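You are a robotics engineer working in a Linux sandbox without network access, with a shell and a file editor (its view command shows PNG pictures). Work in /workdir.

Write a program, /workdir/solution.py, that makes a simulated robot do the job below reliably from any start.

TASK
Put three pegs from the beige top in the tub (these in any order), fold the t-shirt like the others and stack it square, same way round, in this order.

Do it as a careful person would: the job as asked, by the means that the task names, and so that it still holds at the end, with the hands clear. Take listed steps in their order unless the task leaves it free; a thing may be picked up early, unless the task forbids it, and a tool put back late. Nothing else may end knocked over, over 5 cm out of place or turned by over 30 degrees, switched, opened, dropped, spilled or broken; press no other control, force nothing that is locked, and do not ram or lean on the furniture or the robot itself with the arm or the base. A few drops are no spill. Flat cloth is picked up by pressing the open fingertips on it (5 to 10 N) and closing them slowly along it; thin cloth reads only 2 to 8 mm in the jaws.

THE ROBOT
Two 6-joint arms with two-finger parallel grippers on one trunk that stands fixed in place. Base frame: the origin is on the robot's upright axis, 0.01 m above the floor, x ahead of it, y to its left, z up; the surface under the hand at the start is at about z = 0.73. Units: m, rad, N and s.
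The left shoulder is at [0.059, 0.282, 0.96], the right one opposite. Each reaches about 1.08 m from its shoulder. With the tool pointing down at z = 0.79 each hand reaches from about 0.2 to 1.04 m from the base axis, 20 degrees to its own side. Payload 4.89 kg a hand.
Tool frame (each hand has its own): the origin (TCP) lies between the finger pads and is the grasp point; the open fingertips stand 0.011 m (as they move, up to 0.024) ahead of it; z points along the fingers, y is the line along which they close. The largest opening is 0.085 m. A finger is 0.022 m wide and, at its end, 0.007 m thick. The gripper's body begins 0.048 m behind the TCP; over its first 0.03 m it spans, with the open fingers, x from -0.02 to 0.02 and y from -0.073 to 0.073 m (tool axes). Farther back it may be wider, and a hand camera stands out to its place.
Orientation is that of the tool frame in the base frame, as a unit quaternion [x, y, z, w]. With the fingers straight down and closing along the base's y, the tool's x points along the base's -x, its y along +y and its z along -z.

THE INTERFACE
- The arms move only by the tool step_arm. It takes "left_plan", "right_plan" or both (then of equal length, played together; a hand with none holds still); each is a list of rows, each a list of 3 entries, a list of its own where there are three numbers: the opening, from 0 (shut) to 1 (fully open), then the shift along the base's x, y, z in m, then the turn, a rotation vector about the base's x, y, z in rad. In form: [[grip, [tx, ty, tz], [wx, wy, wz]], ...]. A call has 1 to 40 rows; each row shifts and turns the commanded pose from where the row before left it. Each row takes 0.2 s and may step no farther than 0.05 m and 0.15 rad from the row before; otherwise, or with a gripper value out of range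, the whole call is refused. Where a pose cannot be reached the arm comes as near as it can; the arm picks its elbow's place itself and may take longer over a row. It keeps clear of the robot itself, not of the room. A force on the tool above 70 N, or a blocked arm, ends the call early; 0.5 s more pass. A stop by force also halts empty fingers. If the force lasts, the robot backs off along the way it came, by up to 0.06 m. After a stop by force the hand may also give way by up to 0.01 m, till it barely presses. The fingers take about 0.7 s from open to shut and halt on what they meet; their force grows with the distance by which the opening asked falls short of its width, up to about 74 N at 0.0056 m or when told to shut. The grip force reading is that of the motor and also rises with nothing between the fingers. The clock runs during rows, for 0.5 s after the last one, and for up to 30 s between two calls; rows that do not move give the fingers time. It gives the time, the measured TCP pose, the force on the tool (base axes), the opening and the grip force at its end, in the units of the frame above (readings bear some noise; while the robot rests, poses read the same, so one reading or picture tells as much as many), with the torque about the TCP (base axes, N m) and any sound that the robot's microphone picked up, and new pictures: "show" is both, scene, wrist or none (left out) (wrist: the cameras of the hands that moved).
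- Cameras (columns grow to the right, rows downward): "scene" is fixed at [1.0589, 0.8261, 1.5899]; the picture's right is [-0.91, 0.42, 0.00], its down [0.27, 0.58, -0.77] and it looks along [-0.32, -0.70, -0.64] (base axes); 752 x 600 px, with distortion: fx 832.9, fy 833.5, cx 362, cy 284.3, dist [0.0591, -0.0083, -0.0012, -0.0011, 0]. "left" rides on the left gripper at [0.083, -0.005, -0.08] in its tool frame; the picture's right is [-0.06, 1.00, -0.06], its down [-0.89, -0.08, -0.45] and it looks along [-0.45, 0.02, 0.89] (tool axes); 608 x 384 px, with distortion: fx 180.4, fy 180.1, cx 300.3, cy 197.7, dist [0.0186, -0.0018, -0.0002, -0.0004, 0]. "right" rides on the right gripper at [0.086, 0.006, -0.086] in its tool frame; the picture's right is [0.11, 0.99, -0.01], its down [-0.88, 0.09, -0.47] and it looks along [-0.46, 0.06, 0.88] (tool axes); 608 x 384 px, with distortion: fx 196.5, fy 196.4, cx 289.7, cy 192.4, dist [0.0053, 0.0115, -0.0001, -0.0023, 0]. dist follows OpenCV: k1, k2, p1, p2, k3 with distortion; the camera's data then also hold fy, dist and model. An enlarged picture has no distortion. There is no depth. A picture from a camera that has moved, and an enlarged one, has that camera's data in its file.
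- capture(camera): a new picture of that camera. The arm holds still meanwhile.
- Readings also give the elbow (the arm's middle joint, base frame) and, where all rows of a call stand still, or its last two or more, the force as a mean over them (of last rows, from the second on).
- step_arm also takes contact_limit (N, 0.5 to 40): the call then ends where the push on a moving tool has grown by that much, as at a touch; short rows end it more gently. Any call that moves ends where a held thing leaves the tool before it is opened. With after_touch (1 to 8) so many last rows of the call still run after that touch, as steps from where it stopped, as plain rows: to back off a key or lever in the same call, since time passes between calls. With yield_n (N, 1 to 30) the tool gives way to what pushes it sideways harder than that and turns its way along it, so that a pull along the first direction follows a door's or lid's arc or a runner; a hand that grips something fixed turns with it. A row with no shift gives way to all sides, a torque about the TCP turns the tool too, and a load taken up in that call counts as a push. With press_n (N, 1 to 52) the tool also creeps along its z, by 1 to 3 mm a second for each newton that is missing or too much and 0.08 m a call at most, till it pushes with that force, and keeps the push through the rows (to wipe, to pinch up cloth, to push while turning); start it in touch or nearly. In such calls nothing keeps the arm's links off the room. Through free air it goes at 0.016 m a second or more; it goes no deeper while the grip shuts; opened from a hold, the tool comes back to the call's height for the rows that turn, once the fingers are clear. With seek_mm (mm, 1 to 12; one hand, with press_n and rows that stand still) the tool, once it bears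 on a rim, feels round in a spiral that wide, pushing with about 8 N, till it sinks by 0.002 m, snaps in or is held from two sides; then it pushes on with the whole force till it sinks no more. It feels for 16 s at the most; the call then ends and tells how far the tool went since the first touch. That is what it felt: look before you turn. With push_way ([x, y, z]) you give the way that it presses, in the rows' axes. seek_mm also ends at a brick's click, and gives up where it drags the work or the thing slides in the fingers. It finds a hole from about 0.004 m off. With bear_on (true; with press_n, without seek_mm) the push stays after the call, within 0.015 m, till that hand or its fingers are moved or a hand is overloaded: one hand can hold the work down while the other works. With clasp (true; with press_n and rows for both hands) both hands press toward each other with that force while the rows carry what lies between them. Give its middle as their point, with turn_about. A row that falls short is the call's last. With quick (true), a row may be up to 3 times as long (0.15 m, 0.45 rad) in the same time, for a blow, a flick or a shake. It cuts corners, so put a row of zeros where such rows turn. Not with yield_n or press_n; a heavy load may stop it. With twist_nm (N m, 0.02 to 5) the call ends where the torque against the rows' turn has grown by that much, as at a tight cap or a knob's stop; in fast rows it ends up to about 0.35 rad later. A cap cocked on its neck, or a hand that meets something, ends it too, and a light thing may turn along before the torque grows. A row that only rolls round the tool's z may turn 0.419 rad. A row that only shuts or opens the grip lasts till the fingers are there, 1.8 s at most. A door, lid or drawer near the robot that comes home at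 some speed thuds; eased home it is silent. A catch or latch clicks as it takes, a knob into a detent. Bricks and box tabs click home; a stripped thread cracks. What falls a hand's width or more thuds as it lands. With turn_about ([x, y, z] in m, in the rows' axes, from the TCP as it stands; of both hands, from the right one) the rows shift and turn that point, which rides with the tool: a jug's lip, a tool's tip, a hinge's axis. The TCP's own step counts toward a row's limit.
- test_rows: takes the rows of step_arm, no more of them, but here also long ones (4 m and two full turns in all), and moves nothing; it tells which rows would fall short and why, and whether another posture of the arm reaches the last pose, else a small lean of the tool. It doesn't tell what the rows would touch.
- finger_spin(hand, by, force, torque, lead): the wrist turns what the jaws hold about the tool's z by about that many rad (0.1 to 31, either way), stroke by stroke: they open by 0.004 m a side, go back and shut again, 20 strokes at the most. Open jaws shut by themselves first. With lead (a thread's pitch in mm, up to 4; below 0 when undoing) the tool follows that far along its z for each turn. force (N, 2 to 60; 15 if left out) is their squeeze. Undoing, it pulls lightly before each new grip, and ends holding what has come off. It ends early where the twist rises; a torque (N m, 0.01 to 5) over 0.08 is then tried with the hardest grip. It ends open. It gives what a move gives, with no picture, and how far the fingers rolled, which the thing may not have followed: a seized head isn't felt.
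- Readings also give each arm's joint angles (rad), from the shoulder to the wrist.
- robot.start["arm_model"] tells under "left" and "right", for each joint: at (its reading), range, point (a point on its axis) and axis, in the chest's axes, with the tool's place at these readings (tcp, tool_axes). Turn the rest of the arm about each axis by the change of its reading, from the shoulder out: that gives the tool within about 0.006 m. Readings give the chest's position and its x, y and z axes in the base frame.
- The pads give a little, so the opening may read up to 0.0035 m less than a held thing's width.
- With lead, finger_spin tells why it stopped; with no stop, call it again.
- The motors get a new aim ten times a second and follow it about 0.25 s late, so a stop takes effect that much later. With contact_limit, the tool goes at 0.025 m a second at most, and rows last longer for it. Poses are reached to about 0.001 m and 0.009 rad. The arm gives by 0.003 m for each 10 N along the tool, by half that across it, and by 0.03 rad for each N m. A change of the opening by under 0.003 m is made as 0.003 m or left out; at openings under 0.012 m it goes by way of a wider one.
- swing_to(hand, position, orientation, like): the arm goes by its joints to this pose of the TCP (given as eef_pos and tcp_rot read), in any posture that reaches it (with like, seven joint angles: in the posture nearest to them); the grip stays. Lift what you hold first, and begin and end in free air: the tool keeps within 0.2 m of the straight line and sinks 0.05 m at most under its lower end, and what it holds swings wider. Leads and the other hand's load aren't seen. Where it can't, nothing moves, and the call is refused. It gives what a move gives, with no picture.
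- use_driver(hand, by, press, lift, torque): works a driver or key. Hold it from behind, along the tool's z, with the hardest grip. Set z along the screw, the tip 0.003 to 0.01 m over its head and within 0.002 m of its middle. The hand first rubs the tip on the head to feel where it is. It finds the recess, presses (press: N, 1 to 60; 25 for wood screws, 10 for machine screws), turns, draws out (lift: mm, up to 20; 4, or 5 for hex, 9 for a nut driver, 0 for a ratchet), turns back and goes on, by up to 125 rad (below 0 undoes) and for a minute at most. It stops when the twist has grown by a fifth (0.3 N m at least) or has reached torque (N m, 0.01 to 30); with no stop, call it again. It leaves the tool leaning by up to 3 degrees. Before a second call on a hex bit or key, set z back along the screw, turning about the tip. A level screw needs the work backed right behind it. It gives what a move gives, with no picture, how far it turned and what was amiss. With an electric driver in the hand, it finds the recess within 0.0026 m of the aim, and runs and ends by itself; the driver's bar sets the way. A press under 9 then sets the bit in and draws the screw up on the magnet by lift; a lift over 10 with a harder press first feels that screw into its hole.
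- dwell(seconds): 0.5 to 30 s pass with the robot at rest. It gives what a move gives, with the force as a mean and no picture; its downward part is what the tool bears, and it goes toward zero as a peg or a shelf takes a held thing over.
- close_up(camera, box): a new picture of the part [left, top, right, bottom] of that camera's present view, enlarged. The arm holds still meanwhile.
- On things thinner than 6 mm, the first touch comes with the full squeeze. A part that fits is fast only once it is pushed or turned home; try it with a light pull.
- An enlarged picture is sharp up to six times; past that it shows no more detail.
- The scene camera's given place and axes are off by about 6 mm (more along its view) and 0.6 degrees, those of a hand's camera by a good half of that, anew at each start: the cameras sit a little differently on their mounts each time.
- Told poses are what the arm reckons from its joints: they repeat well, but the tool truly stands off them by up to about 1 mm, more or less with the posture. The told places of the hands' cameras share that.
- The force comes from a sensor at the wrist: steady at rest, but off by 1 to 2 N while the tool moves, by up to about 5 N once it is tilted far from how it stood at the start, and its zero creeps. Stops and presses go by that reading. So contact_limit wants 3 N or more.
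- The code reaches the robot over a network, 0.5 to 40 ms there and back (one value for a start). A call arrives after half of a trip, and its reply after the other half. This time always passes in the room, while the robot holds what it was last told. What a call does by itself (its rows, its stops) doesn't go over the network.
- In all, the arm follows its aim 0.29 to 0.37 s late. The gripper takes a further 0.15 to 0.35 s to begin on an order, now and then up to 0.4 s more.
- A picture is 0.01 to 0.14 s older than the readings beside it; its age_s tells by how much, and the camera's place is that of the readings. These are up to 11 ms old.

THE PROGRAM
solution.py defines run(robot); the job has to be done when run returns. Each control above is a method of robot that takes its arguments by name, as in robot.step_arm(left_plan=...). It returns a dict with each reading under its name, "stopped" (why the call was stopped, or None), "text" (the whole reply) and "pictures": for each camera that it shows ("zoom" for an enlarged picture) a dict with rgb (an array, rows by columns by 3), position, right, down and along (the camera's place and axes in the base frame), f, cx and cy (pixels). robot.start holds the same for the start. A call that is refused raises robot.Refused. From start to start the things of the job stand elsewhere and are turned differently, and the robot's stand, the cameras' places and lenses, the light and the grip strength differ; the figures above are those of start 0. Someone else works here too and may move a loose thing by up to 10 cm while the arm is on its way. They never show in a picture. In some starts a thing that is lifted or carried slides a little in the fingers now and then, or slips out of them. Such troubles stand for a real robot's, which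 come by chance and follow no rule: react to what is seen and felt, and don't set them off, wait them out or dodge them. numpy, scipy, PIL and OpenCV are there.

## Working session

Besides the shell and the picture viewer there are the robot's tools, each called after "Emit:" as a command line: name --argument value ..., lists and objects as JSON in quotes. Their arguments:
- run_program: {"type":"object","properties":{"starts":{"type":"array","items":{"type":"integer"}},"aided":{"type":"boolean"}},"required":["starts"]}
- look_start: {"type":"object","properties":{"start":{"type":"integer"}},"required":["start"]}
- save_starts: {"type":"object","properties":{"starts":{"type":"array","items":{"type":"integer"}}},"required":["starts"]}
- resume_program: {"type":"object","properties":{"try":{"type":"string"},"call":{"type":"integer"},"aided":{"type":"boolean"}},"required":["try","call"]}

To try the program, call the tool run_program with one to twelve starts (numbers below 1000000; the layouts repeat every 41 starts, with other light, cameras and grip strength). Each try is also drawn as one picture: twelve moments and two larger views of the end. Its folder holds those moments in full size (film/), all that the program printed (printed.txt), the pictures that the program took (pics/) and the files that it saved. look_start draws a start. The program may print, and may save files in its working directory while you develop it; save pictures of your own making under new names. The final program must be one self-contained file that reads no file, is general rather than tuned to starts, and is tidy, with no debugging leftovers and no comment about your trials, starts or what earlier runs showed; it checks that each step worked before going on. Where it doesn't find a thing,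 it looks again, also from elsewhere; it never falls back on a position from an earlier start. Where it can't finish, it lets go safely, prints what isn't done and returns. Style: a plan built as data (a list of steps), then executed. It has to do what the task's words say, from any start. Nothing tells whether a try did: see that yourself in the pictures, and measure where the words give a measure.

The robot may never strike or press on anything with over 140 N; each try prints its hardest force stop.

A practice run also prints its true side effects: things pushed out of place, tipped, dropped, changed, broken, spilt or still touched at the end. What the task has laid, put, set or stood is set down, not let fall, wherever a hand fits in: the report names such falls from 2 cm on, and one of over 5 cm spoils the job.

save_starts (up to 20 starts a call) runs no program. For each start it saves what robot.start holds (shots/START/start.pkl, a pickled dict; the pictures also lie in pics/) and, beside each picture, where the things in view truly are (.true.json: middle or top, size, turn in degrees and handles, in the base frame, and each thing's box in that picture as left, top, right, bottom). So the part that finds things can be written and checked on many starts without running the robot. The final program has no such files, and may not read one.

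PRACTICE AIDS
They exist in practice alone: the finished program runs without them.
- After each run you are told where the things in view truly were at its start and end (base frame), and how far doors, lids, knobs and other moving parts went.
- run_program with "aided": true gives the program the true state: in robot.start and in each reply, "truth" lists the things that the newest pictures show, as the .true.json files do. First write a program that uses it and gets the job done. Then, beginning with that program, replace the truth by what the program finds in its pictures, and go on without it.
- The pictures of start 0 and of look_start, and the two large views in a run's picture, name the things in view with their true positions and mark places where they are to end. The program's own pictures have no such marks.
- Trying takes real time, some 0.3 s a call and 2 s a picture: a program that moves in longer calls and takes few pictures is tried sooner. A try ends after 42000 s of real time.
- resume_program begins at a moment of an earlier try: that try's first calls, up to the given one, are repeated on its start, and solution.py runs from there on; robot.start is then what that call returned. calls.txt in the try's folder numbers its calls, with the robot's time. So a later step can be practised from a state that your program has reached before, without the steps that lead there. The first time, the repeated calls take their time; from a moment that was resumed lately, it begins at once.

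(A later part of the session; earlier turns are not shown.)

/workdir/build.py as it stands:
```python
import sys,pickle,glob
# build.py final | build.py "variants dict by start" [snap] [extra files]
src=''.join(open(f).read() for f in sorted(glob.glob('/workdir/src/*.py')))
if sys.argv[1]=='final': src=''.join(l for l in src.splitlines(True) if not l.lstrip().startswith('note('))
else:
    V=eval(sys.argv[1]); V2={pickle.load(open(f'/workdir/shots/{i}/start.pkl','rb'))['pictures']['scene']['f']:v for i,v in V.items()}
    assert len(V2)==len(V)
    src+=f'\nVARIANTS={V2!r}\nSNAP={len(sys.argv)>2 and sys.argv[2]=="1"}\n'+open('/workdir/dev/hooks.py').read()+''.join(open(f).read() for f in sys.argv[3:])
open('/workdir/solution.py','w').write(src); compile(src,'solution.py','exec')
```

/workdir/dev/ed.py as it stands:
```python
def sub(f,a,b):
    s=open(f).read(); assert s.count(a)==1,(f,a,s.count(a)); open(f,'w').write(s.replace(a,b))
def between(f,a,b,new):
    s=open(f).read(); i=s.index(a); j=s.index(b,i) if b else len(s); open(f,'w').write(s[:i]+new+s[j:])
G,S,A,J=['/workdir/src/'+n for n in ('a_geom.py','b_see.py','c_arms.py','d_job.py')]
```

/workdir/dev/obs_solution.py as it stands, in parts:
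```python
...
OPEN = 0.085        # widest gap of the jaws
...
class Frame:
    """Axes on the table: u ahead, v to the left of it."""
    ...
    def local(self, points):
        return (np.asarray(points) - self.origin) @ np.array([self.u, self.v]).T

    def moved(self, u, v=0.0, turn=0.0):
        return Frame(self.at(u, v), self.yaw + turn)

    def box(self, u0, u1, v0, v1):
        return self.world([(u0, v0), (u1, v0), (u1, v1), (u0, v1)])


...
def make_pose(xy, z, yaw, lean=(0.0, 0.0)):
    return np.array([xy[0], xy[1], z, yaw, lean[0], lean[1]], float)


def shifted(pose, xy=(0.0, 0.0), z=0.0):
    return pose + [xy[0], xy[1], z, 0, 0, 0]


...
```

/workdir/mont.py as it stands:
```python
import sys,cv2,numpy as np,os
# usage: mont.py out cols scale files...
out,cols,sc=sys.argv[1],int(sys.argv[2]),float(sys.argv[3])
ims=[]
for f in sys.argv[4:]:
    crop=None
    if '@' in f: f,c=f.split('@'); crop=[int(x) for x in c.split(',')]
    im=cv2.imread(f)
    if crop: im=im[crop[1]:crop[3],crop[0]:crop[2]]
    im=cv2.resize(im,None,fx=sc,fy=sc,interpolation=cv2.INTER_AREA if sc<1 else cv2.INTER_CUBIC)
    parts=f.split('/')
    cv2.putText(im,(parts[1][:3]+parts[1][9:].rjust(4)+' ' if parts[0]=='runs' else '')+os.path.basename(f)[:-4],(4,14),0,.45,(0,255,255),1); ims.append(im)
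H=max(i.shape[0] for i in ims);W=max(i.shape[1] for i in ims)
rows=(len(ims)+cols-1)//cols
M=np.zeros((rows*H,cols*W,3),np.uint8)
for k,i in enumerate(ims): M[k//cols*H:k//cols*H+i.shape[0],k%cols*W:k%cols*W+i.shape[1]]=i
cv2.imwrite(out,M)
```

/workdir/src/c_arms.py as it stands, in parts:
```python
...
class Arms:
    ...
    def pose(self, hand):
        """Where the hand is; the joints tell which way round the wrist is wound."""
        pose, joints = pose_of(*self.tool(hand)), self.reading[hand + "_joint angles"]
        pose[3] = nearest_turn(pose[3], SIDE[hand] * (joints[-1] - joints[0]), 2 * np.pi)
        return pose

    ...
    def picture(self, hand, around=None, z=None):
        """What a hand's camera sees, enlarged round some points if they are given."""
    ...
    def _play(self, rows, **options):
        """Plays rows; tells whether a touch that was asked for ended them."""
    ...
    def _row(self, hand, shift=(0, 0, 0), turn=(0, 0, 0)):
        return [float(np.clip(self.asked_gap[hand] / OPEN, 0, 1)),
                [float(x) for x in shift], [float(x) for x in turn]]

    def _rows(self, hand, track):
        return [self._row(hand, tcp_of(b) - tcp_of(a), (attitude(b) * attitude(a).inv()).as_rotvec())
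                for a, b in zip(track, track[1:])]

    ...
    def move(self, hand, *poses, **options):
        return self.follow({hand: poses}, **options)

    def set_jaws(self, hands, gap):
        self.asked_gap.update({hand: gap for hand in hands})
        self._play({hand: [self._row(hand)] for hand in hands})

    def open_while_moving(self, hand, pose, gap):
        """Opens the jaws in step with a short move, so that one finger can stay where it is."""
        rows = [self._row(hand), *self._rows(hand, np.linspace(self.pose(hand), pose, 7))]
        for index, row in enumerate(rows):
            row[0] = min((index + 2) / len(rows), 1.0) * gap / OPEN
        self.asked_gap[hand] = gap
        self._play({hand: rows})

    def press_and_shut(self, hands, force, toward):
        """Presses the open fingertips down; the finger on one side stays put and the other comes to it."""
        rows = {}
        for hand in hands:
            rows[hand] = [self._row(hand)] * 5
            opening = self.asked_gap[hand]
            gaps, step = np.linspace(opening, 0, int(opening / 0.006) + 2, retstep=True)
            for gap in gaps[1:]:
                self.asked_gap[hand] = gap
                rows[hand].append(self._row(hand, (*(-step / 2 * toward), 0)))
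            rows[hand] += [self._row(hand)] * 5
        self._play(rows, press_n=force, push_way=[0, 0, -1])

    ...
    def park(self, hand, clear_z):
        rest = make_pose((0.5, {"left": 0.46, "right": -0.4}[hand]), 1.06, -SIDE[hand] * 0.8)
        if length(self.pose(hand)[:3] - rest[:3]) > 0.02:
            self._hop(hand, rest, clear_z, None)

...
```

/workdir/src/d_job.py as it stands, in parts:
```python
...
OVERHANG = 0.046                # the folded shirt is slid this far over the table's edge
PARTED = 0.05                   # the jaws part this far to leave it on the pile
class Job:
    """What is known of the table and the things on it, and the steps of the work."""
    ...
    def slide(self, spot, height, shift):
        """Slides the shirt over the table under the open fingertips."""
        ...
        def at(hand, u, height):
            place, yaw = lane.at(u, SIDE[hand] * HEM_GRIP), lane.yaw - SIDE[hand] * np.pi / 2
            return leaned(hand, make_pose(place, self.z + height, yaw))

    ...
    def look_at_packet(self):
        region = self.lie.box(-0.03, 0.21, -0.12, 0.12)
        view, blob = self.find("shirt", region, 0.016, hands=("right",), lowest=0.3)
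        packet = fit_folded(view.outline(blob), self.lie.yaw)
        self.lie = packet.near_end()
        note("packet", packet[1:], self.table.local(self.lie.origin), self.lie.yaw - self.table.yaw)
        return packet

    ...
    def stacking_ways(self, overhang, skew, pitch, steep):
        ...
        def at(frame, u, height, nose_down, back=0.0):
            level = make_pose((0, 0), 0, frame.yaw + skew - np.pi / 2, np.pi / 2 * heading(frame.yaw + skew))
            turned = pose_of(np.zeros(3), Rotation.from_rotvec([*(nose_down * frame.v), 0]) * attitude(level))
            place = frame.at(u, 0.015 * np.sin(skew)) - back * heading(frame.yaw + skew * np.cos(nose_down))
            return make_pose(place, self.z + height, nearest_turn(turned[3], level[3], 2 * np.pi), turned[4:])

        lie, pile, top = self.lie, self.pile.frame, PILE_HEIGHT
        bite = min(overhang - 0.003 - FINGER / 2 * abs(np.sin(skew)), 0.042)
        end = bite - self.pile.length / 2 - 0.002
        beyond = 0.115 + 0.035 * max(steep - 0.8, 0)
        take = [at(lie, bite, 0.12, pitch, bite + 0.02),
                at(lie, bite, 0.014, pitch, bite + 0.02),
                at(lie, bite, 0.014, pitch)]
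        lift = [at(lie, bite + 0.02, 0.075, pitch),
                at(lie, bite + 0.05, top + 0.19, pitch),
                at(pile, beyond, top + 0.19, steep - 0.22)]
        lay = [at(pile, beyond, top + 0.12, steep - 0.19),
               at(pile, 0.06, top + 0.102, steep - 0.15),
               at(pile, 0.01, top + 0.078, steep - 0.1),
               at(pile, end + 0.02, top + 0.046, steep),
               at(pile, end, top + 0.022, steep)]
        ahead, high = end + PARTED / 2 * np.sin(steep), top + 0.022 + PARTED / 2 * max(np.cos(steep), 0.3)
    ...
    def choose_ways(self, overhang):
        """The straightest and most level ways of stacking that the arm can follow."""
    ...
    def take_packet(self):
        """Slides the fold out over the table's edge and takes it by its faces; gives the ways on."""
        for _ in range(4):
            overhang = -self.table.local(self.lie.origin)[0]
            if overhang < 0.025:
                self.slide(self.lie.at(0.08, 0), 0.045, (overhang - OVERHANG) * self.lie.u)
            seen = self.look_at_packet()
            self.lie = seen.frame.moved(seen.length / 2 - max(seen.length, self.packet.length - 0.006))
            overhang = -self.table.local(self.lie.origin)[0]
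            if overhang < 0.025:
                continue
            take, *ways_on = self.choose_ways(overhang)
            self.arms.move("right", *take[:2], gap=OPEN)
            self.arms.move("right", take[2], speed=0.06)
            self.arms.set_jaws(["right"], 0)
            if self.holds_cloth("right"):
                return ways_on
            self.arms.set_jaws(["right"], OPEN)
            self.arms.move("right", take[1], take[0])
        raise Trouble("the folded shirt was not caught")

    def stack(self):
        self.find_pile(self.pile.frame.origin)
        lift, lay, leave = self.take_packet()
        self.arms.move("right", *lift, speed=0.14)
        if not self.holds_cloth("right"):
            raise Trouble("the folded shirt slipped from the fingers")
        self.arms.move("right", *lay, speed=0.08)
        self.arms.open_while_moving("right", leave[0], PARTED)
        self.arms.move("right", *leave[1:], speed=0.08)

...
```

View /workdir/pics/m0.png

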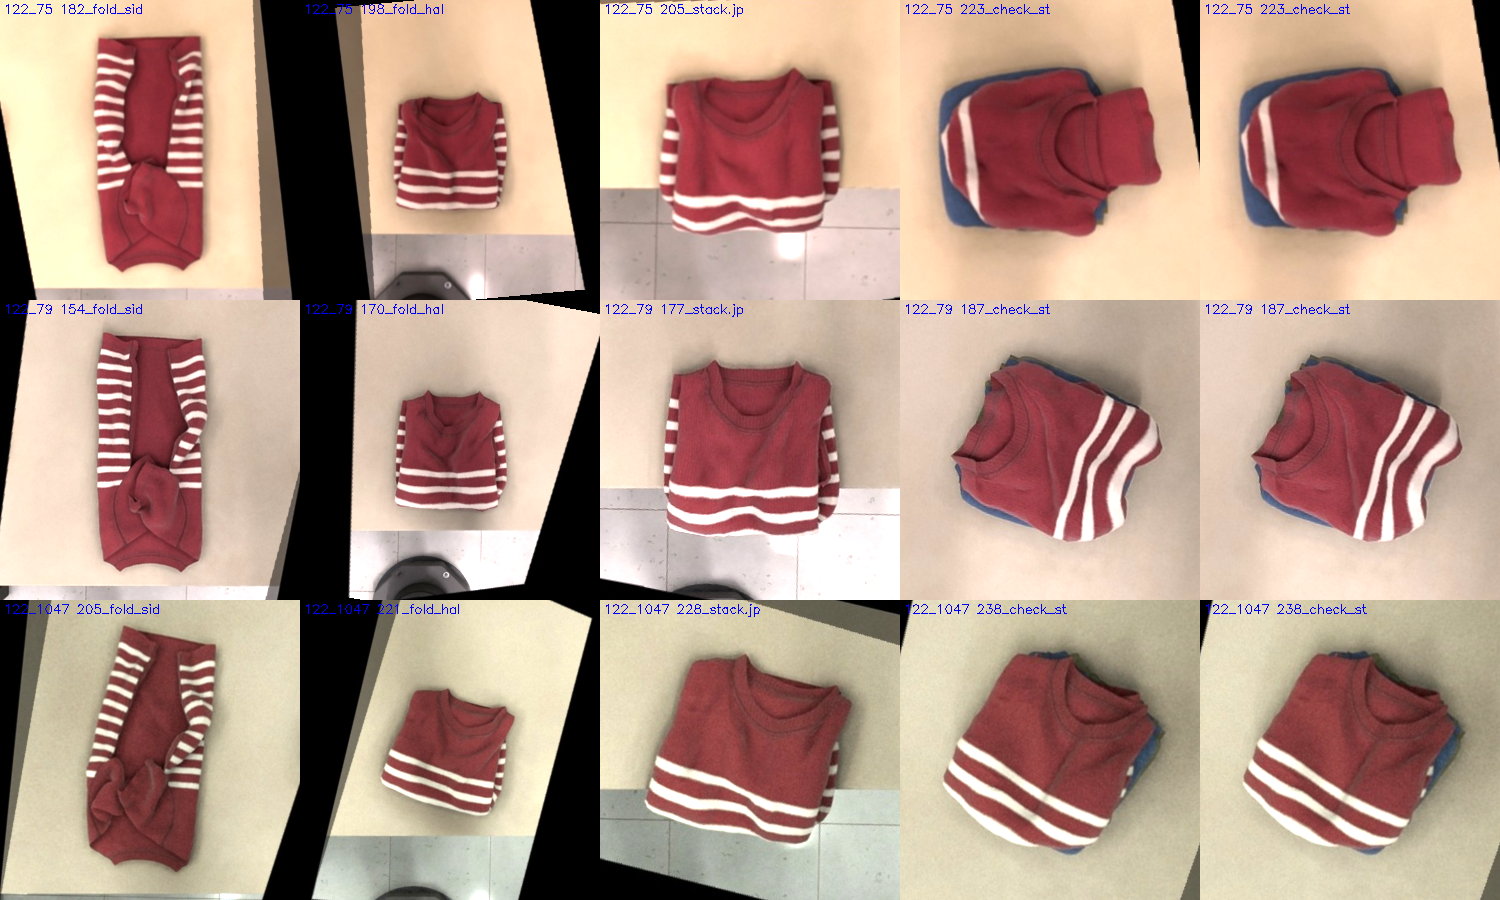

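```bash
cd /workdir && cat dev/takeshot.py; echo ------; cat dev/side.py; echo -----; for d in runs/1[0-2]*_start*; do [ -f $d/log.txt ] && echo $(basename $d) $(grep -E "^packet" $d/log.txt | sed -E 's/packet \(\(([0-9.]+).*/\1/' | tr '\n' ' ') $(grep -E "^choice" $d/log.txt | tail -1) $(grep -E "stack t=" $d/log.txt | head -1 | grep -oE " g[0-9.]+ [0-9.]+") $(grep -E "^result" $d/log.txt | cut -d p -f1); done | grep result | cut -c1-150
```

```text
_sj = Arms.set_jaws
def _sj2(self, hands, gap):
    r = self.robot
    if gap == 0: cv2.imwrite(f'w{r.n:03d}.jpg', r.capture(camera='right')['pictures']['right']['rgb'][:, :, ::-1])
    _sj(self, hands, gap)
Arms.set_jaws = _sj2
_hc = Job.holds_cloth
def _hc2(self, *h):
    r = self.arms.robot; cv2.imwrite(f'w{r.n:03d}.jpg', r.capture(camera='right')['pictures']['right']['rgb'][:, :, ::-1]); return _hc(self, *h)
Job.holds_cloth = _hc2
def _pk(j): j.packet = j.look_at_packet()
PLAN.insert(1, ('pk', _pk))
------

# side view of the laying, by the left hand
_mv=Arms.move
def _mv2(self,hand,*poses,**o):
    if self.robot.where()=='stack' and o.get('speed') in (0.14,0.08,0.008):
        if o['speed']==0.14:
            _mv(self,hand,*poses,**o); poses=poses[-1:]
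            t=poses[0][:2]; w=heading(bearing(t-np.array([.55,.3])))
            _mv(self,'left',leaned('left',make_pose(t-0.27*w,0.87,bearing(w)+np.pi if 0 else bearing(w),0.75*w),most=1.1))
        for p in poses:
            _mv(self,hand,p,**o)
            pic=self.picture('left',Frame(p[:2],0).box(-.15,.15,-.12,.12),0.84); cv2.imwrite(f'side{self.robot.n:03d}.jpg',pic['rgb'][:,:,::-1])
        return False
    return _mv(self,hand,*poses,**o)
Arms.move=_mv2
-----
100_start24 result [0.167 0.14 ] [-4. 3. 0. 2.] -0.04 result [0.161 0.141] [-8. 1. -1. 3.] -0.04
101_start24 result [0.167 0.14 ] [-5. 3. 0. 1.] -0.04 result [0.168 0.138] [-5. 3. -3. 1.] -0.03 result [0.166 0.135] [-3. -1. -3. 0.] -0.02 result [0
102_start26 result [0.167 0.139] [ 1. -3. -4. -2.] 0.02 result [0.178 0.144] [ 9. -1. -6. 5.] -0.03
103_start64 result [0.168 0.138] [ 1. -2. -4. -1.] -0.0 result [0.162 0.149] [-2. -5. 14. -1.] 0.08
104_start68 result [0.187 0.149] [10. 8. -3. 4.] 0.01 result [0.184 0.15 ] [ 7. 9. -2. 6.] 0.03
105_start102 0.1774 0.1605 choice ((0.0), 0.12, 0.44) 0.0383 g0.0043 80.7 result [0.182 0.153] [8. 5. 2. 5.] -0.02
105_start103 0.1681 0.1689 choice ((0.0), 0.12, 0.44) 0.0402 g0.0053 75.8 result [0.171 0.148] [-2. 0. 3. -0.] -0.04
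105_start104 0.1634 0.1637 choice ((0.0), 0.12, 0.44) 0.0413 g0.0048 92.3 result [0.175 0.163] [12. -6. 7. 9.] 0.02
105_start105 0.1680 0.1639 choice ((0.0), 0.12, 0.44) 0.0446 g0.008 25.9 result [0.17 0.141] [ 4. -4. -5. -2.] 0.0
105_start106 0.1800 0.1671 choice ((-0.15), 0.12, 1.3) 0.0412 g0.0044 75.8 result [0.176 0.136] [ 1. 9. -3. -3.] 0.03
105_start107 0.1783 0.1772 choice ((0.0), 0.12, 0.44) 0.0363 g0.0044 69.2 result [0.182 0.141] [ 8. 5. -0. -5.] 0.0
105_start108 0.1692 0.1636 choice ((-0.15), 0.12, 0.44) 0.0403 g0.0054 48.3 result [0.169 0.151] [ 2. -1. 4. 1.] 0.0
105_start109 0.1812 0.1695 choice ((0.0), 0.12, 0.44) 0.0383 g0.0047 56.1 result [0.185 0.155] [13. 4. 10. -1.] -0.03
105_start110 0.1672 0.1613 choice ((0.0), 0.12, 0.44) 0.0382 g0.0069 23.4 result [0.171 0.142] [ 7. -4. -3. -3.] -0.01
105_start111 0.1772 0.1772 choice ((-0.15), 0.12, 0.8) 0.0409 g0.0046 71.6 result [0.186 0.15 ] [ 8. 11. 2. 1.] 0.03
105_start166 0.1750 0.1615 choice ((0.0), 0.12, 0.44) 0.0368 g0.0035 72.0 result [0.168 0.145] [-5. 2. 3. -2.] 0.01
106_start143 0.1771 0.1663 choice ((-0.15), 0.12, 0.44) 0.0370 g0.0043 78.9 result [0.183 0.152] [10. 4. 3. 3.] -0.01
106_start144 0.1822 0.1789 choice ((-0.15), 0.12, 0.44) 0.0392 g0.0048 28.2 result [0.186 0.154] [13. 5. 3. 9.] 0.02
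106_start145 0.1729 0.1603 choice ((-0.4499), 0.12, 0.44) 0.0369 g0.0048 36.4 result [0.171 0.146] [-6. 1. 4. -1.] -0.07
106_start146 0.1822 0.1730 choice ((-0.15), 0.12, 0.44) 0.0375 g0.0044 54.3 result [0.183 0.143] [ 5. 10. -3. 1.] 0.01
106_start147 0.1843 0.1813 choice ((0.0), 0.12, 1.3) 0.0414 g0.0048 43.1 result [0.191 0.153] [18. -0. 8. 6.] -0.11
106_start148 0.1734 0.1752 choice ((0.0), 0.12, 0.8) 0.0405 g0.0055 35.9 result [0.186 0.151] [ 8. 10. 1. 4.] -0.01
106_start149 0.1777 0.1732 choice ((0.0), 0.12, 0.44) 0.0285 g0.0049 42.5 result [0.187 0.149] [14. 4. -4. 4.] 0.03
106_start150 0.1633 0.1611 choice ((-0.15), 0.12, 0.44) 0.0410 g0.0076 34.8 result [0.183 0.146] [10. 6. 4. -1.] -0.02
106_start151 0.1692 0.1629 choice ((0.0), 0.12, 0.44) 0.0411 g0.0071 55.8 result [0.173 0.156] [10. -5. 7. 3.] -0.02
106_start152 0.1660 0.1633 choice ((-0.15), 0.12, 0.8) 0.0412 g0.0052 34.9 result [0.181 0.15 ] [1. 8. 3. 1.] -0.03
106_start172 0.1677 0.1681 choice ((0.0), 0.12, 1.3) 0.0449 g0.0069 26.0 result [0.164 0.152] [-1. 1. 5. 5.] 0.06
106_start29 0.1693 0.1679 choice ((-0.15), 0.12, 0.8) 0.0431 g0.0065 28.4 result [0.177 0.156] [ 3. 5. 10. -3.] 0.0
107_start205 0.1784 0.1777 choice ((0.0), 0.12, 0.44) 0.0430 g0.0052 29.2 result [0.182 0.155] [6. 8. 7. 3.] 0.01
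107_start206 0.1706 0.1658 choice ((0.0), 0.12, 0.44) 0.0408 g0.0067 21.6 result [0.172 0.139] [ 6. -4. -5. -1.] 0.02
107_start208 0.1794 0.1659 choice ((-0.15), 0.12, 0.44) 0.0374 g0.0053 25.7 result [0.186 0.148] [8. 9. 1. 4.] 0.04
107_start209 0.1864 0.1881 choice ((-0.4499), 0.12, 0.8) 0.0412 g0.0032 92.6 result [0.189 0.159] [ 0. 29. 22. 8.] -0.2
107_start210 0.1734 0.1683 choice ((0.0), 0.12, 0.44) 0.0362 g0.005 58.9 result [0.168 0.15 ] [ 0. -1. 3. -1.] 0.0
107_start211 0.1629 0.1572 choice ((0.0), 0.12, 0.44) 0.0394 g0.0062 73.0 result [0.165 0.151] [ 0. -2. 3. 2.] 0.0
107_start212 0.1799 0.1812 choice ((0.0), 0.12, 0.44) 0.0414 g0.0046 94.2 result [0.187 0.142] [ 6. 16. -1. 4.] 0.08
107_start214 0.1788 0.1689 choice ((-0.4499), 0.12, 0.44) 0.0394 g0.0036 69.4 result [0.186 0.146] [ 8. 9. 3. -3.] 0.01
107_start215 0.1704 0.1622 choice ((0.0), 0.12, 0.44) 0.0363 g0.0081 32.4 result [0.178 0.144] [ 4. 3. 4. -4.] 0.05
107_start216 0.1721 0.1671 choice ((0.0), 0.27, 0.44) 0.0395 g0.0084 18.7 result [0.178 0.135] [-0. 7. -7. -4.] 0.01
107_start217 0.1674 0.1596 choice ((0.0), 0.12, 0.44) 0.0372 g0.0061 40.0 result [0.166 0.134] [-6. 3. -7. -1.] -0.04
107_start218 0.1722 0.1667 choice ((-0.15), 0.12, 0.44) 0.0372 g0.0055 32.4 result [0.181 0.157] [ 0. 10. 10. -1.] -0.03
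114_start106 0.1639 0.1529 choice ((0.0), 0.12, 1.5) 0.0382 g0.0048 75.7 result [0.163 0.136] [-1. -4. 1. -5.] -0.03
114_start150 0.1615 0.1593 choice ((0.0), 0.12, 0.44) 0.0420 g0.0076 34.8 result [0.171 0.138] [ 6. -4. -4. -1.] 0.01
114_start152 0.1688 0.1616 choice ((-0.15), 0.12, 0.8) 0.0394 g0.0052 34.7 result [0.165 0.137] [ 3. -6. -5. -3.] -0.02
114_start166 0.1642 0.1611 choice ((0.0), 0.12, 0.44) 0.0405 g0.0073 36.9 result [0.167 0.15 ] [ 7. -7. 4. 3.] 0.09
114_start209 0.1845 0.1772 choice ((-0.3), 0.12, 0.8) 0.0401 g0.0032 93.0 result [0.181 0.155] [ 7. 6. -0. 10.] -0.01
114_start215 0.1690 0.1614 choice ((0.0), 0.12, 0.44) 0.0353 g0.0053 31.9 result [0.173 0.142] [-1. -0. -2. -2.] -0.03
114_start218 0.1794 0.1672 choice ((-0.15), 0.12, 0.44) 0.0368 g0.0053 32.5 result [0.19 0.156] [14. 5. 7. 6.] 0.03
114_start219 0.1837 0.1742 choice ((0.0), 0.12, 0.44) 0.0405 g0.0038 89.1 result [0.184 0.149] [ 7. 10. -1. 5.] 0.04
114_start220 0.1758 0.1661 choice ((0.0), 0.12, 1.5) 0.0372 g0.0057 23.8 result [0.183 0.147] [ 6. 2. -2. 5.] -0.07
114_start221 0.1855 0.1836 choice ((0.0), 0.12, 1.3) 0.0400 g0.0036 87.6 result [0.188 0.147] [ 6. 13. 3. 3.] -0.06
114_start222 0.1779 0.1696 choice ((0.0), 0.27, 0.44) 0.0365 g0.0053 52.8 result [0.172 0.156] [-0. 3. 5. 6.] -0.02
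114_start223 0.1694 0.1700 choice ((0.0), 0.12, 0.44) 0.0405 g0.0048 59.1 result [0.174 0.142] [-6. 16. -5. 8.] 0.1
115_start152 0.1647 0.1555 choice ((-0.15), 0.12, 0.8) 0.0378 g0.0064 34.8 result [0.168 0.146] [-0. -1. -2. 1.] -0.02
120_start114 0.1664 0.1636 choice ((0.0), 0.27, 0.44) 0.0410 g0.0056 67.4 result [0.169 0.156] [ 2. -1. 7. 5.] -0.01
120_start155 0.1788 0.1609 choice ((0.0), 0.42, 0.44) 0.0392 g0.0043 70.7 result [0.165 0.145] [-10. 9. 3. 1.] -0.05
120_start196 0.1828 0.1691 choice ((0.0), 0.27, 0.44) 0.0375 g0.0043 84.7 result [0.169 0.145] [-6. 9. -2. 3.] 0.03
120_start42 0.1729 0.1655 choice ((0.0), 0.12, 0.44) 0.0387 g0.0043 30.0 result [0.182 0.141] [ 3. 6. -1. -5.] -0.04
122_start1034 0.1664 0.1611 choice ((-0.4499), 0.12, 0.44) 0.0381 g0.0051 81.7 result [0.172 0.146] [ 5. 5. 9. -3.] -0.11
122_start1047 0.1620 0.1606 choice ((0.0), 0.12, 0.44) 0.0378 g0.0059 42.8 result [0.171 0.151] [ 4. -2. -4. 8.] 0.05
122_start1050 0.1844 0.1693 choice ((-0.15), 0.12, 0.44) 0.0389 g0.0048 32.8 result [0.191 0.158] [ 9. 12. 8. 5.] -0.01
122_start106 0.1625 0.1570 choice ((0.0), 0.12, 1.5) 0.0381 g0.0052 52.7 result [0.18 0.145] [0. 8. 9. 1.] 0.07
122_start1060 0.1637 0.1620 choice ((-0.4499), 0.12, 0.44) 0.0396 g0.0048 60.3 result [0.185 0.136] [ 6. 14. -1. 1.] -0.01
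122_start166 0.1731 0.1587 choice ((0.0), 0.12, 0.44) 0.0366 g0.0048 71.9 result [0.166 0.146] [-5. 5. 5. -3.] -0.09
122_start215 0.1690 0.1641 choice ((0.0), 0.12, 0.44) 0.0403 g0.0067 27.3 result [0.175 0.147] [ 3. 1. -2. 4.] -0.05
122_start223 0.1736 0.1738 choice ((0.0), 0.12, 0.44) 0.0390 g0.0044 58.2 result [0.184 0.149] [ 4. 14. 7. -0.] 0.05
122_start35 0.1756 0.1674 choice ((0.0), 0.12, 0.44) 0.0360 g0.0052 45.3 result [0.17 0.145] [ 3. 3. -2. 4.] 0.07
122_start40 0.1800 0.1752 choice ((0.0), 0.12, 0.44) 0.0407 g0.0035 43.8 result [0.196 0.126] [ 1. 29. 13. 9.] -0.4
122_start75 0.1627 0.1548 choice ((0.15), 0.27, 0.44) 0.0408 g0.0052 62.9 result [0.196 0.132] [-12. 41. 6. -4.] 0.06
122_start79 0.1653 0.1629 choice ((0.0), 0.12, 1.5) 0.0410 g0.0061 39.5 result [0.177 0.137] [12. -1. -3. -3.] -0.04
```

```bash
cd /workdir && cat > dev/takeside.py <<'EOF'

def _side(j, tag):
    r = j.arms.robot; c = j.lie.at(0.03, 0)
    pic = j.arms.picture('left', Frame(c, j.lie.yaw).box(-.1, .1, -.08, .08), j.z)
    cv2.imwrite(f'side{r.n:03d}_{tag}.jpg', pic['rgb'][:, :, ::-1])
def _take_packet(self):
    for _ in range(4):
        overhang = -self.table.local(self.lie.origin)[0]
        if overhang < 0.025:
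            self.slide(self.lie.at(0.08, 0), 0.045, (overhang - OVERHANG) * self.lie.u)
        seen = self.look_at_packet()
        self.lie = seen.frame.moved(seen.length / 2 - max(seen.length, self.packet.length - 0.006))
        overhang = -self.table.local(self.lie.origin)[0]
        if overhang < 0.025:
            continue
        take, *ways_on = self.choose_ways(overhang)
        self.arms.move("right", *take[:2], gap=OPEN)
        v = self.table.local(self.lie.origin)[1]
        eye = make_pose(self.table.at(0.02, v + 0.2), self.z + 0.075, self.table.yaw - np.pi, -1.3 * self.table.v)
        eye = make_pose(self.table.at(-0.15, v + 0.24), self.z + 0.0, self.table.yaw - np.pi / 2 * 0, -1.0 * self.table.v)
        eye = make_pose(self.table.at(0.03, v + 0.2), self.z + 0.06, self.table.yaw, -1.2 * self.table.v)
        self.arms.move('left', shifted(eye, z=0.1), eye, gap=0.01)
        _side(self, 'a')
        last = take[1]
        for p in take[2:]:
            for s in (0.5, 1):
                self.arms.move("right", last + s * (p - last), speed=0.06); _side(self, 'b')
            last = p
        self.arms.set_jaws(["right"], 0); _side(self, 'c')
        self.arms.move('left', shifted(eye, z=0.1)); self.arms.park('left', self.z + .09)
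        return ways_on
Job.take_packet = _take_packet
Job.stand_clear = lambda j: None
EOF
X=dev/takeside.py python3 rs.py 122 stack "{}" 0
```

```text
122_start1034 176; 122_start1047 221; 122_start1050 159; 122_start106 169; 122_start1060 194; 122_start166 194; 122_start215 175; 122_start223 163; 122_start35 167; 122_start40 184; 122_start75 198; 122_start79 170; 
```

```bash
cd /workdir && sed -i 's/self.z + 0.06, self.table.yaw, -1.2/self.z + 0.075, self.table.yaw, -1.2/' dev/takeside.py && X=dev/takeside.py python3 rs.py 122 stack "{}" 0
```

```text
122_start1034 176; 122_start1047 221; 122_start1050 159; 122_start106 169; 122_start1060 194; 122_start166 194; 122_start215 175; 122_start223 163; 122_start35 167; 122_start40 184; 122_start75 198; 122_start79 170; 
```

Emit:
resume_program --try "122_start75" --call 198

```text
start 75: the program ran to its end; ended at 495 s after 41 calls; force stops 0; side effects: none; picture: runs/123_start75/film.png
truly, at the start (base frame, m): peg middle [0.728, 0.03, 0.754], turned -116.0 degrees; shirt tub top [0.864, 0.077, 0.753], turned -106.0 degrees; peg middle [0.808, -0.036, 0.754], turned -117.0 degrees; peg middle [0.794, 0.138, 0.754], turned -119.0 degrees; striped t-shirt middle [0.834, -0.215, 0.752], its own corners (two of the hem, then the upper outer ends) [[0.653, -0.08, 0.752], [0.652, -0.349, 0.754], [0.921, -0.425, 0.753], [0.923, -0.006, 0.753]], the middle of its top edge [0.995, -0.216, 0.751], 100% lying open; folded blue t-shirt middle [0.831, -0.548, 0.778]; tub middle [0.864, 0.077, 0.765], turned -106.0 degrees; folded green t-shirt middle [0.825, -0.554, 0.759]
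truly, at the end (base frame, m): peg middle [0.888, 0.07, 0.758], turned -106.0 degrees; shirt tub top [0.864, 0.077, 0.753], turned -106.0 degrees; peg middle [0.868, 0.074, 0.758], turned -105.0 degrees; peg middle [0.845, 0.08, 0.758], turned -106.0 degrees; striped t-shirt middle [0.829, -0.55, 0.804], its own corners (two of the hem, then the upper outer ends) [[0.875, -0.651, 0.767], [0.785, -0.65, 0.776], [0.837, -0.571, 0.803], [0.792, -0.54, 0.809]], the middle of its top edge [0.828, -0.619, 0.817], 25% lying open; folded blue t-shirt middle [0.83, -0.547, 0.778]; folded green t-shirt middle [0.825, -0.554, 0.759]
The shirt is stacked, its edges within 17 mm of the pile's.
```

```bash
cd /workdir && rm -f pics/m0.png; python3 mont.py pics/m0.png 3 0.9 runs/123_start75/side*.jpg $(ls runs/123_start75/pics/*zoom*.png | tail -1); grep -E "^(packet|choice|result)" runs/123_start75/log.txt
```

```text
packet ((0.1634), (0.1596)) [-0.0434  0.0345] -0.0701
choice ((0.0), 0.12, 1.1) 0.0434
result [0.18  0.144] [-6. 17.  2. -2.] -0.03 pile [0.168 0.152]
```

View /workdir/pics/m0.png

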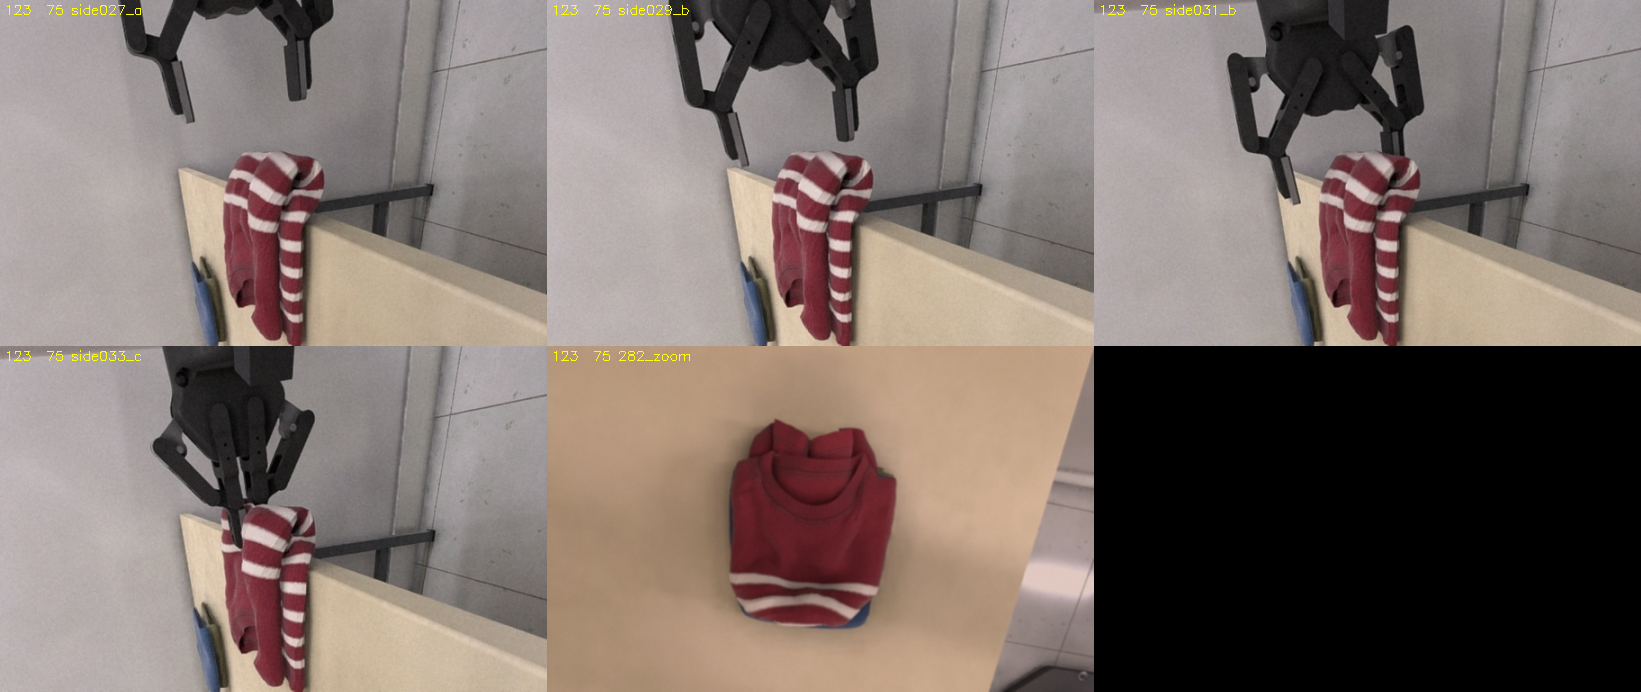

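```bash
cd /workdir && python3 - <<'EOF'
exec(open('dev/ed.py').read())
sub(J,"""                at(lie, bite, 0.014, pitch, bite + 0.02),
                at(lie, bite, 0.014, pitch)]""","""                at(lie, bite, -0.002, pitch, bite + 0.02),
                at(lie, bite, -0.002, pitch, 0.004),
                at(lie, bite, 0.014, pitch)]""")
sub('dev/takeside.py',"        _side(self, 'a')\n","        _side(self, 'a'); _pickle.dump((self.arms.picture('right'), self.lie.origin, self.lie.yaw, self.z), open('front.pkl','wb'))\n")
EOF
X=dev/takeside.py python3 rs.py 122 stack "{}" 0
```

```text
122_start1034 176; 122_start1047 221; 122_start1050 159; 122_start106 169; 122_start1060 194; 122_start166 194; 122_start215 175; 122_start223 163; 122_start35 167; 122_start40 184; 122_start75 198; 122_start79 170; 
```

Emit:
resume_program --try "122_start75" --call 198

```text
start 75: the program ran to its end; ended at 497 s after 40 calls; force stops 0; side effects: none; picture: runs/124_start75/film.png
truly, at the start (base frame, m): peg middle [0.728, 0.03, 0.754], turned -116.0 degrees; shirt tub top [0.864, 0.077, 0.753], turned -106.0 degrees; peg middle [0.808, -0.036, 0.754], turned -117.0 degrees; peg middle [0.794, 0.138, 0.754], turned -119.0 degrees; striped t-shirt middle [0.834, -0.215, 0.752], its own corners (two of the hem, then the upper outer ends) [[0.653, -0.08, 0.752], [0.652, -0.349, 0.754], [0.921, -0.425, 0.753], [0.923, -0.006, 0.753]], the middle of its top edge [0.995, -0.216, 0.751], 100% lying open; folded blue t-shirt middle [0.831, -0.548, 0.778]; tub middle [0.864, 0.077, 0.765], turned -106.0 degrees; folded green t-shirt middle [0.825, -0.554, 0.759]
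truly, at the end (base frame, m): peg middle [0.888, 0.07, 0.758], turned -106.0 degrees; shirt tub top [0.864, 0.077, 0.753], turned -106.0 degrees; peg middle [0.868, 0.074, 0.758], turned -105.0 degrees; peg middle [0.845, 0.08, 0.758], turned -106.0 degrees; striped t-shirt middle [0.83, -0.557, 0.804], its own corners (two of the hem, then the upper outer ends) [[0.889, -0.672, 0.774], [0.81, -0.664, 0.77], [0.841, -0.572, 0.804], [0.791, -0.536, 0.809]], the middle of its top edge [0.828, -0.614, 0.81], 26% lying open; folded blue t-shirt middle [0.831, -0.547, 0.778]; folded green t-shirt middle [0.825, -0.554, 0.759]
Stopped: the shirt does not lie square on the pile. Not done: make sure that it lies square.
```

```bash
cd /workdir && rm -f pics/m0.png; d=$(ls -d runs/124_*); python3 mont.py pics/m0.png 4 0.8 $d/side*.jpg $(ls $d/pics/*zoom*.png | tail -1) $(ls $d/pics/*right*.png | tail -1); grep -E "^(packet|choice|result)" $d/log.txt
```

```text
packet ((0.1581), (0.1591)) [-0.0429  0.0327] -0.0562
choice ((0.15), 0.27, 0.44) 0.0429
result [0.19  0.141] [-13.  33.  10.  -1.] 0.04 pile [0.169 0.152]
```

View /workdir/pics/m0.png

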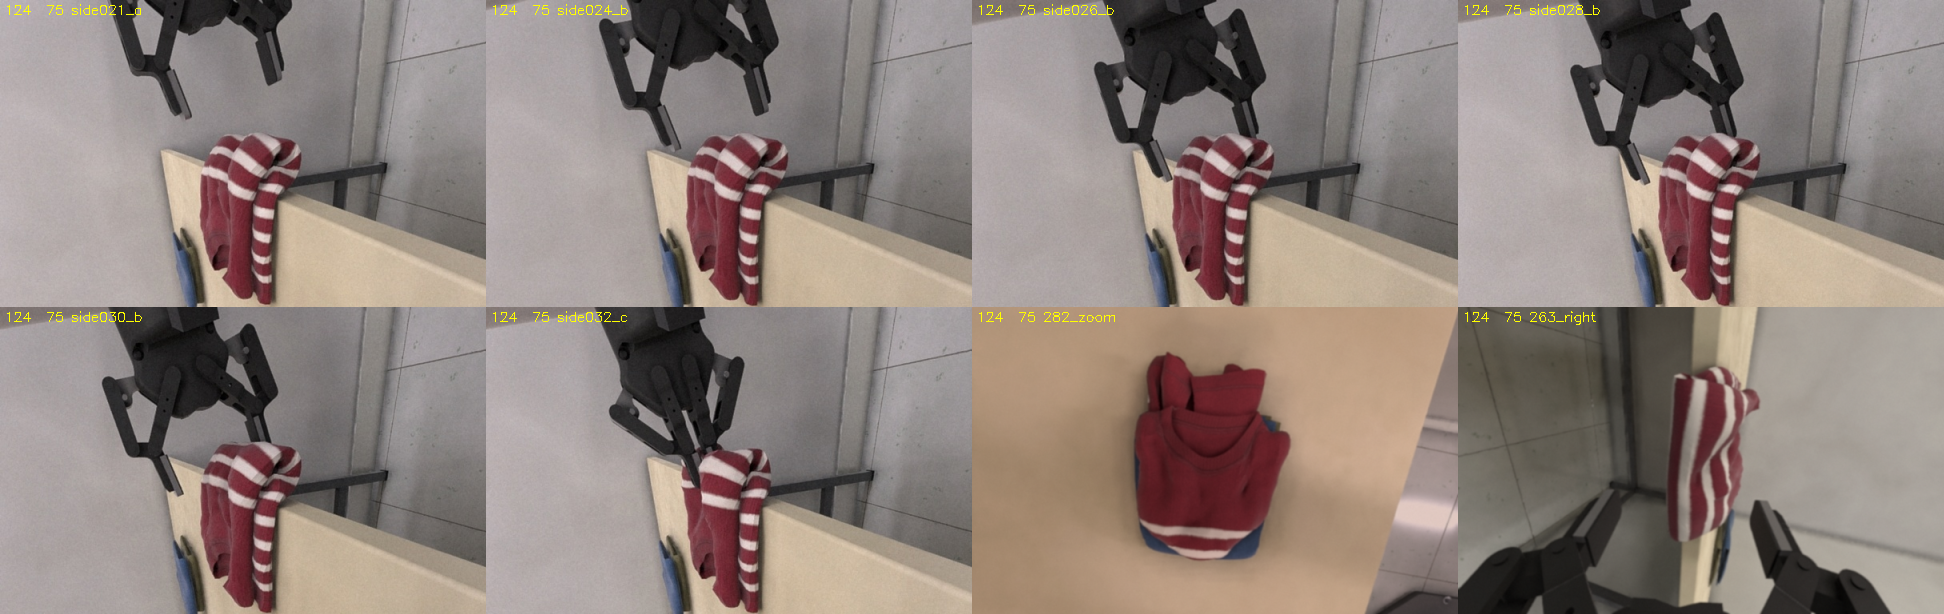

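```bash
cd /workdir && python3 - <<'EOF'
exec(open('dev/ed.py').read())
sub(J,"""        take = [at(lie, bite, 0.12, pitch, bite + 0.02),
                at(lie, bite, -0.002, pitch, bite + 0.02),
                at(lie, bite, -0.002, pitch, 0.004),
                at(lie, bite, 0.014, pitch)]""","""        low, deeper = 0.014 - 0.035 * np.sin(pitch), 0.008 + OPEN / 2 * np.sin(pitch)
        take = [at(lie, bite, 0.12, pitch, bite + 0.02),
                at(lie, bite, low, pitch, bite + 0.02),
                at(lie, bite, low, pitch, -deeper),
                at(lie, bite, 0.008 + OPEN / 2, pitch, -deeper),
                at(lie, bite, 0.014, pitch)]""")
sub(J,"""            self.arms.move("right", take[2], speed=0.06)
            self.arms.set_jaws(["right"], 0)
""","""            self.arms.move("right", *take[2:4], speed=0.06)
            self.arms.set_jaws_on_the_way("right", take[4], 0)
""")
sub(J,'self.arms.open_while_moving("right", leave[0], PARTED)','self.arms.set_jaws_on_the_way("right", leave[0], PARTED)')
between(A,"    def open_while_moving","    def press_and_shut",'''    def set_jaws_on_the_way(self, hand, pose, gap):
        """Opens or shuts the jaws in step with a short move, so that one finger can stay where it is."""
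        rows = [self._row(hand), *self._rows(hand, np.linspace(self.pose(hand), pose, 7))]
        for index, row in enumerate(rows):
            row[0] = float(np.interp(index + 2, (0, len(rows)), (row[0], gap / OPEN)))
        self.asked_gap[hand] = gap
        self._play({hand: rows + [self._row(hand)] * 2})

''')
sub('dev/takeside.py',"""        for p in take[2:]:
""","""        for p in take[2:4]:
""")
sub('dev/takeside.py','self.arms.set_jaws(["right"], 0)','self.arms.set_jaws_on_the_way("right", take[4], 0)')
EOF
grep -n "def press_and_shut" -B12 src/c_arms.py | head -30; X=dev/takeside.py python3 rs.py 122 stack "{}" 0
```

```text
104-    def set_jaws(self, hands, gap):
105-        self.asked_gap.update({hand: gap for hand in hands})
106-        self._play({hand: [self._row(hand)] for hand in hands})
107-
108-    def set_jaws_on_the_way(self, hand, pose, gap):
109-        """Opens or shuts the jaws in step with a short move, so that one finger can stay where it is."""
110-        rows = [self._row(hand), *self._rows(hand, np.linspace(self.pose(hand), pose, 7))]
111-        for index, row in enumerate(rows):
112-            row[0] = float(np.interp(index + 2, (0, len(rows)), (row[0], gap / OPEN)))
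113-        self.asked_gap[hand] = gap
114-        self._play({hand: rows + [self._row(hand)] * 2})
115-
116:    def press_and_shut(self, hands, force, toward):
122_start1034 176; 122_start1047 221; 122_start1050 159; 122_start106 169; 122_start1060 194; 122_start166 194; 122_start215 175; 122_start223 163; 122_start35 167; 122_start40 184; 122_start75 198; 122_start79 170; 
```

Emit:
resume_program --try "122_start75" --call 198

```text
start 75: the program ran to its end; ended at 499 s after 40 calls; force stops 0; side effects: none; picture: runs/125_start75/film.png
truly, at the start (base frame, m): peg middle [0.728, 0.03, 0.754], turned -116.0 degrees; shirt tub top [0.864, 0.077, 0.753], turned -106.0 degrees; peg middle [0.808, -0.036, 0.754], turned -117.0 degrees; peg middle [0.794, 0.138, 0.754], turned -119.0 degrees; striped t-shirt middle [0.834, -0.215, 0.752], its own corners (two of the hem, then the upper outer ends) [[0.653, -0.08, 0.752], [0.652, -0.349, 0.754], [0.921, -0.425, 0.753], [0.923, -0.006, 0.753]], the middle of its top edge [0.995, -0.216, 0.751], 100% lying open; folded blue t-shirt middle [0.831, -0.548, 0.778]; tub middle [0.864, 0.077, 0.765], turned -106.0 degrees; folded green t-shirt middle [0.825, -0.554, 0.759]
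truly, at the end (base frame, m): peg middle [0.888, 0.07, 0.758], turned -106.0 degrees; shirt tub top [0.864, 0.077, 0.753], turned -106.0 degrees; peg middle [0.868, 0.074, 0.758], turned -105.0 degrees; peg middle [0.845, 0.08, 0.758], turned -106.0 degrees; striped t-shirt middle [0.83, -0.543, 0.805], its own corners (two of the hem, then the upper outer ends) [[0.861, -0.635, 0.801], [0.803, -0.63, 0.796], [0.833, -0.573, 0.806], [0.793, -0.541, 0.816]], the middle of its top edge [0.833, -0.615, 0.814], 25% lying open; folded blue t-shirt middle [0.831, -0.548, 0.778]; folded green t-shirt middle [0.825, -0.554, 0.759]
The shirt is stacked, its edges within 7 mm of the pile's.
```

```bash
cd /workdir && cat > dev/sv.sh <<'EOF'
rm -f pics/m0.png; d=$(ls -d runs/* | tail -1); python3 mont.py pics/m0.png 4 0.7 $d/side*.jpg $(ls $d/pics/*zoom*.png | tail -1) $(ls $d/pics/*right*.png | tail -1); grep -E "^(packet|choice|result|SHORT)" $d/log.txt | cut -c1-200; grep -E "^\[.* stack.* r " $d/log.txt | tail -9 | cut -c1-140
EOF
bash dev/sv.sh
```

```text
packet ((0.1577), (0.1591)) [-0.0417  0.0329] -0.0522
choice ((0.15), 0.27, 0.44) 0.0417
result [0.184 0.141] [ 7.  7. -1. -1.] -0.02 pile [0.169 0.151]
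[23] stack t=462.3 w=65 | r [0.5705, -0.1806, 0.7601] F[3.2, -1.2, -1.4] g0.0852 0.0 
[25] stack t=463.9 w=73 | r [0.6096, -0.1803, 0.7601] F[3.4, -1.0, -1.5] g0.0852 0.1 
[27] stack t=465.0 w=82 | r [0.608, -0.1804, 0.7834] F[3.6, -0.8, -2.1] g0.0852 0.0 
[29] stack t=466.1 w=92 | r [0.6088, -0.1797, 0.806] F[3.6, -0.7, -1.7] g0.0852 0.3 
[31] stack t=469.0 w=125 | r [0.5902, -0.1807, 0.7698] F[3.7, -0.4, -1.1] g0.0064 22.0 
[35] stack t=481.7 w=279 | r [0.824, -0.642, 0.9804] F[2.4, 0.0, -2.4] g0.006 20.0 
[36] stack t=486.2 w=336 | r [0.8284, -0.478, 0.8178] F[1.5, -0.5, -1.4] g0.006 20.1 
[37] stack t=488.9 w=360 | r [0.8287, -0.4897, 0.84] F[1.3, 0.0, -2.0] g0.05 0.0 
[38] stack t=491.6 w=369 | r [0.826, -0.4456, 0.9568] F[-0.6, 0.2, -1.2] g0.05 0.1 
```

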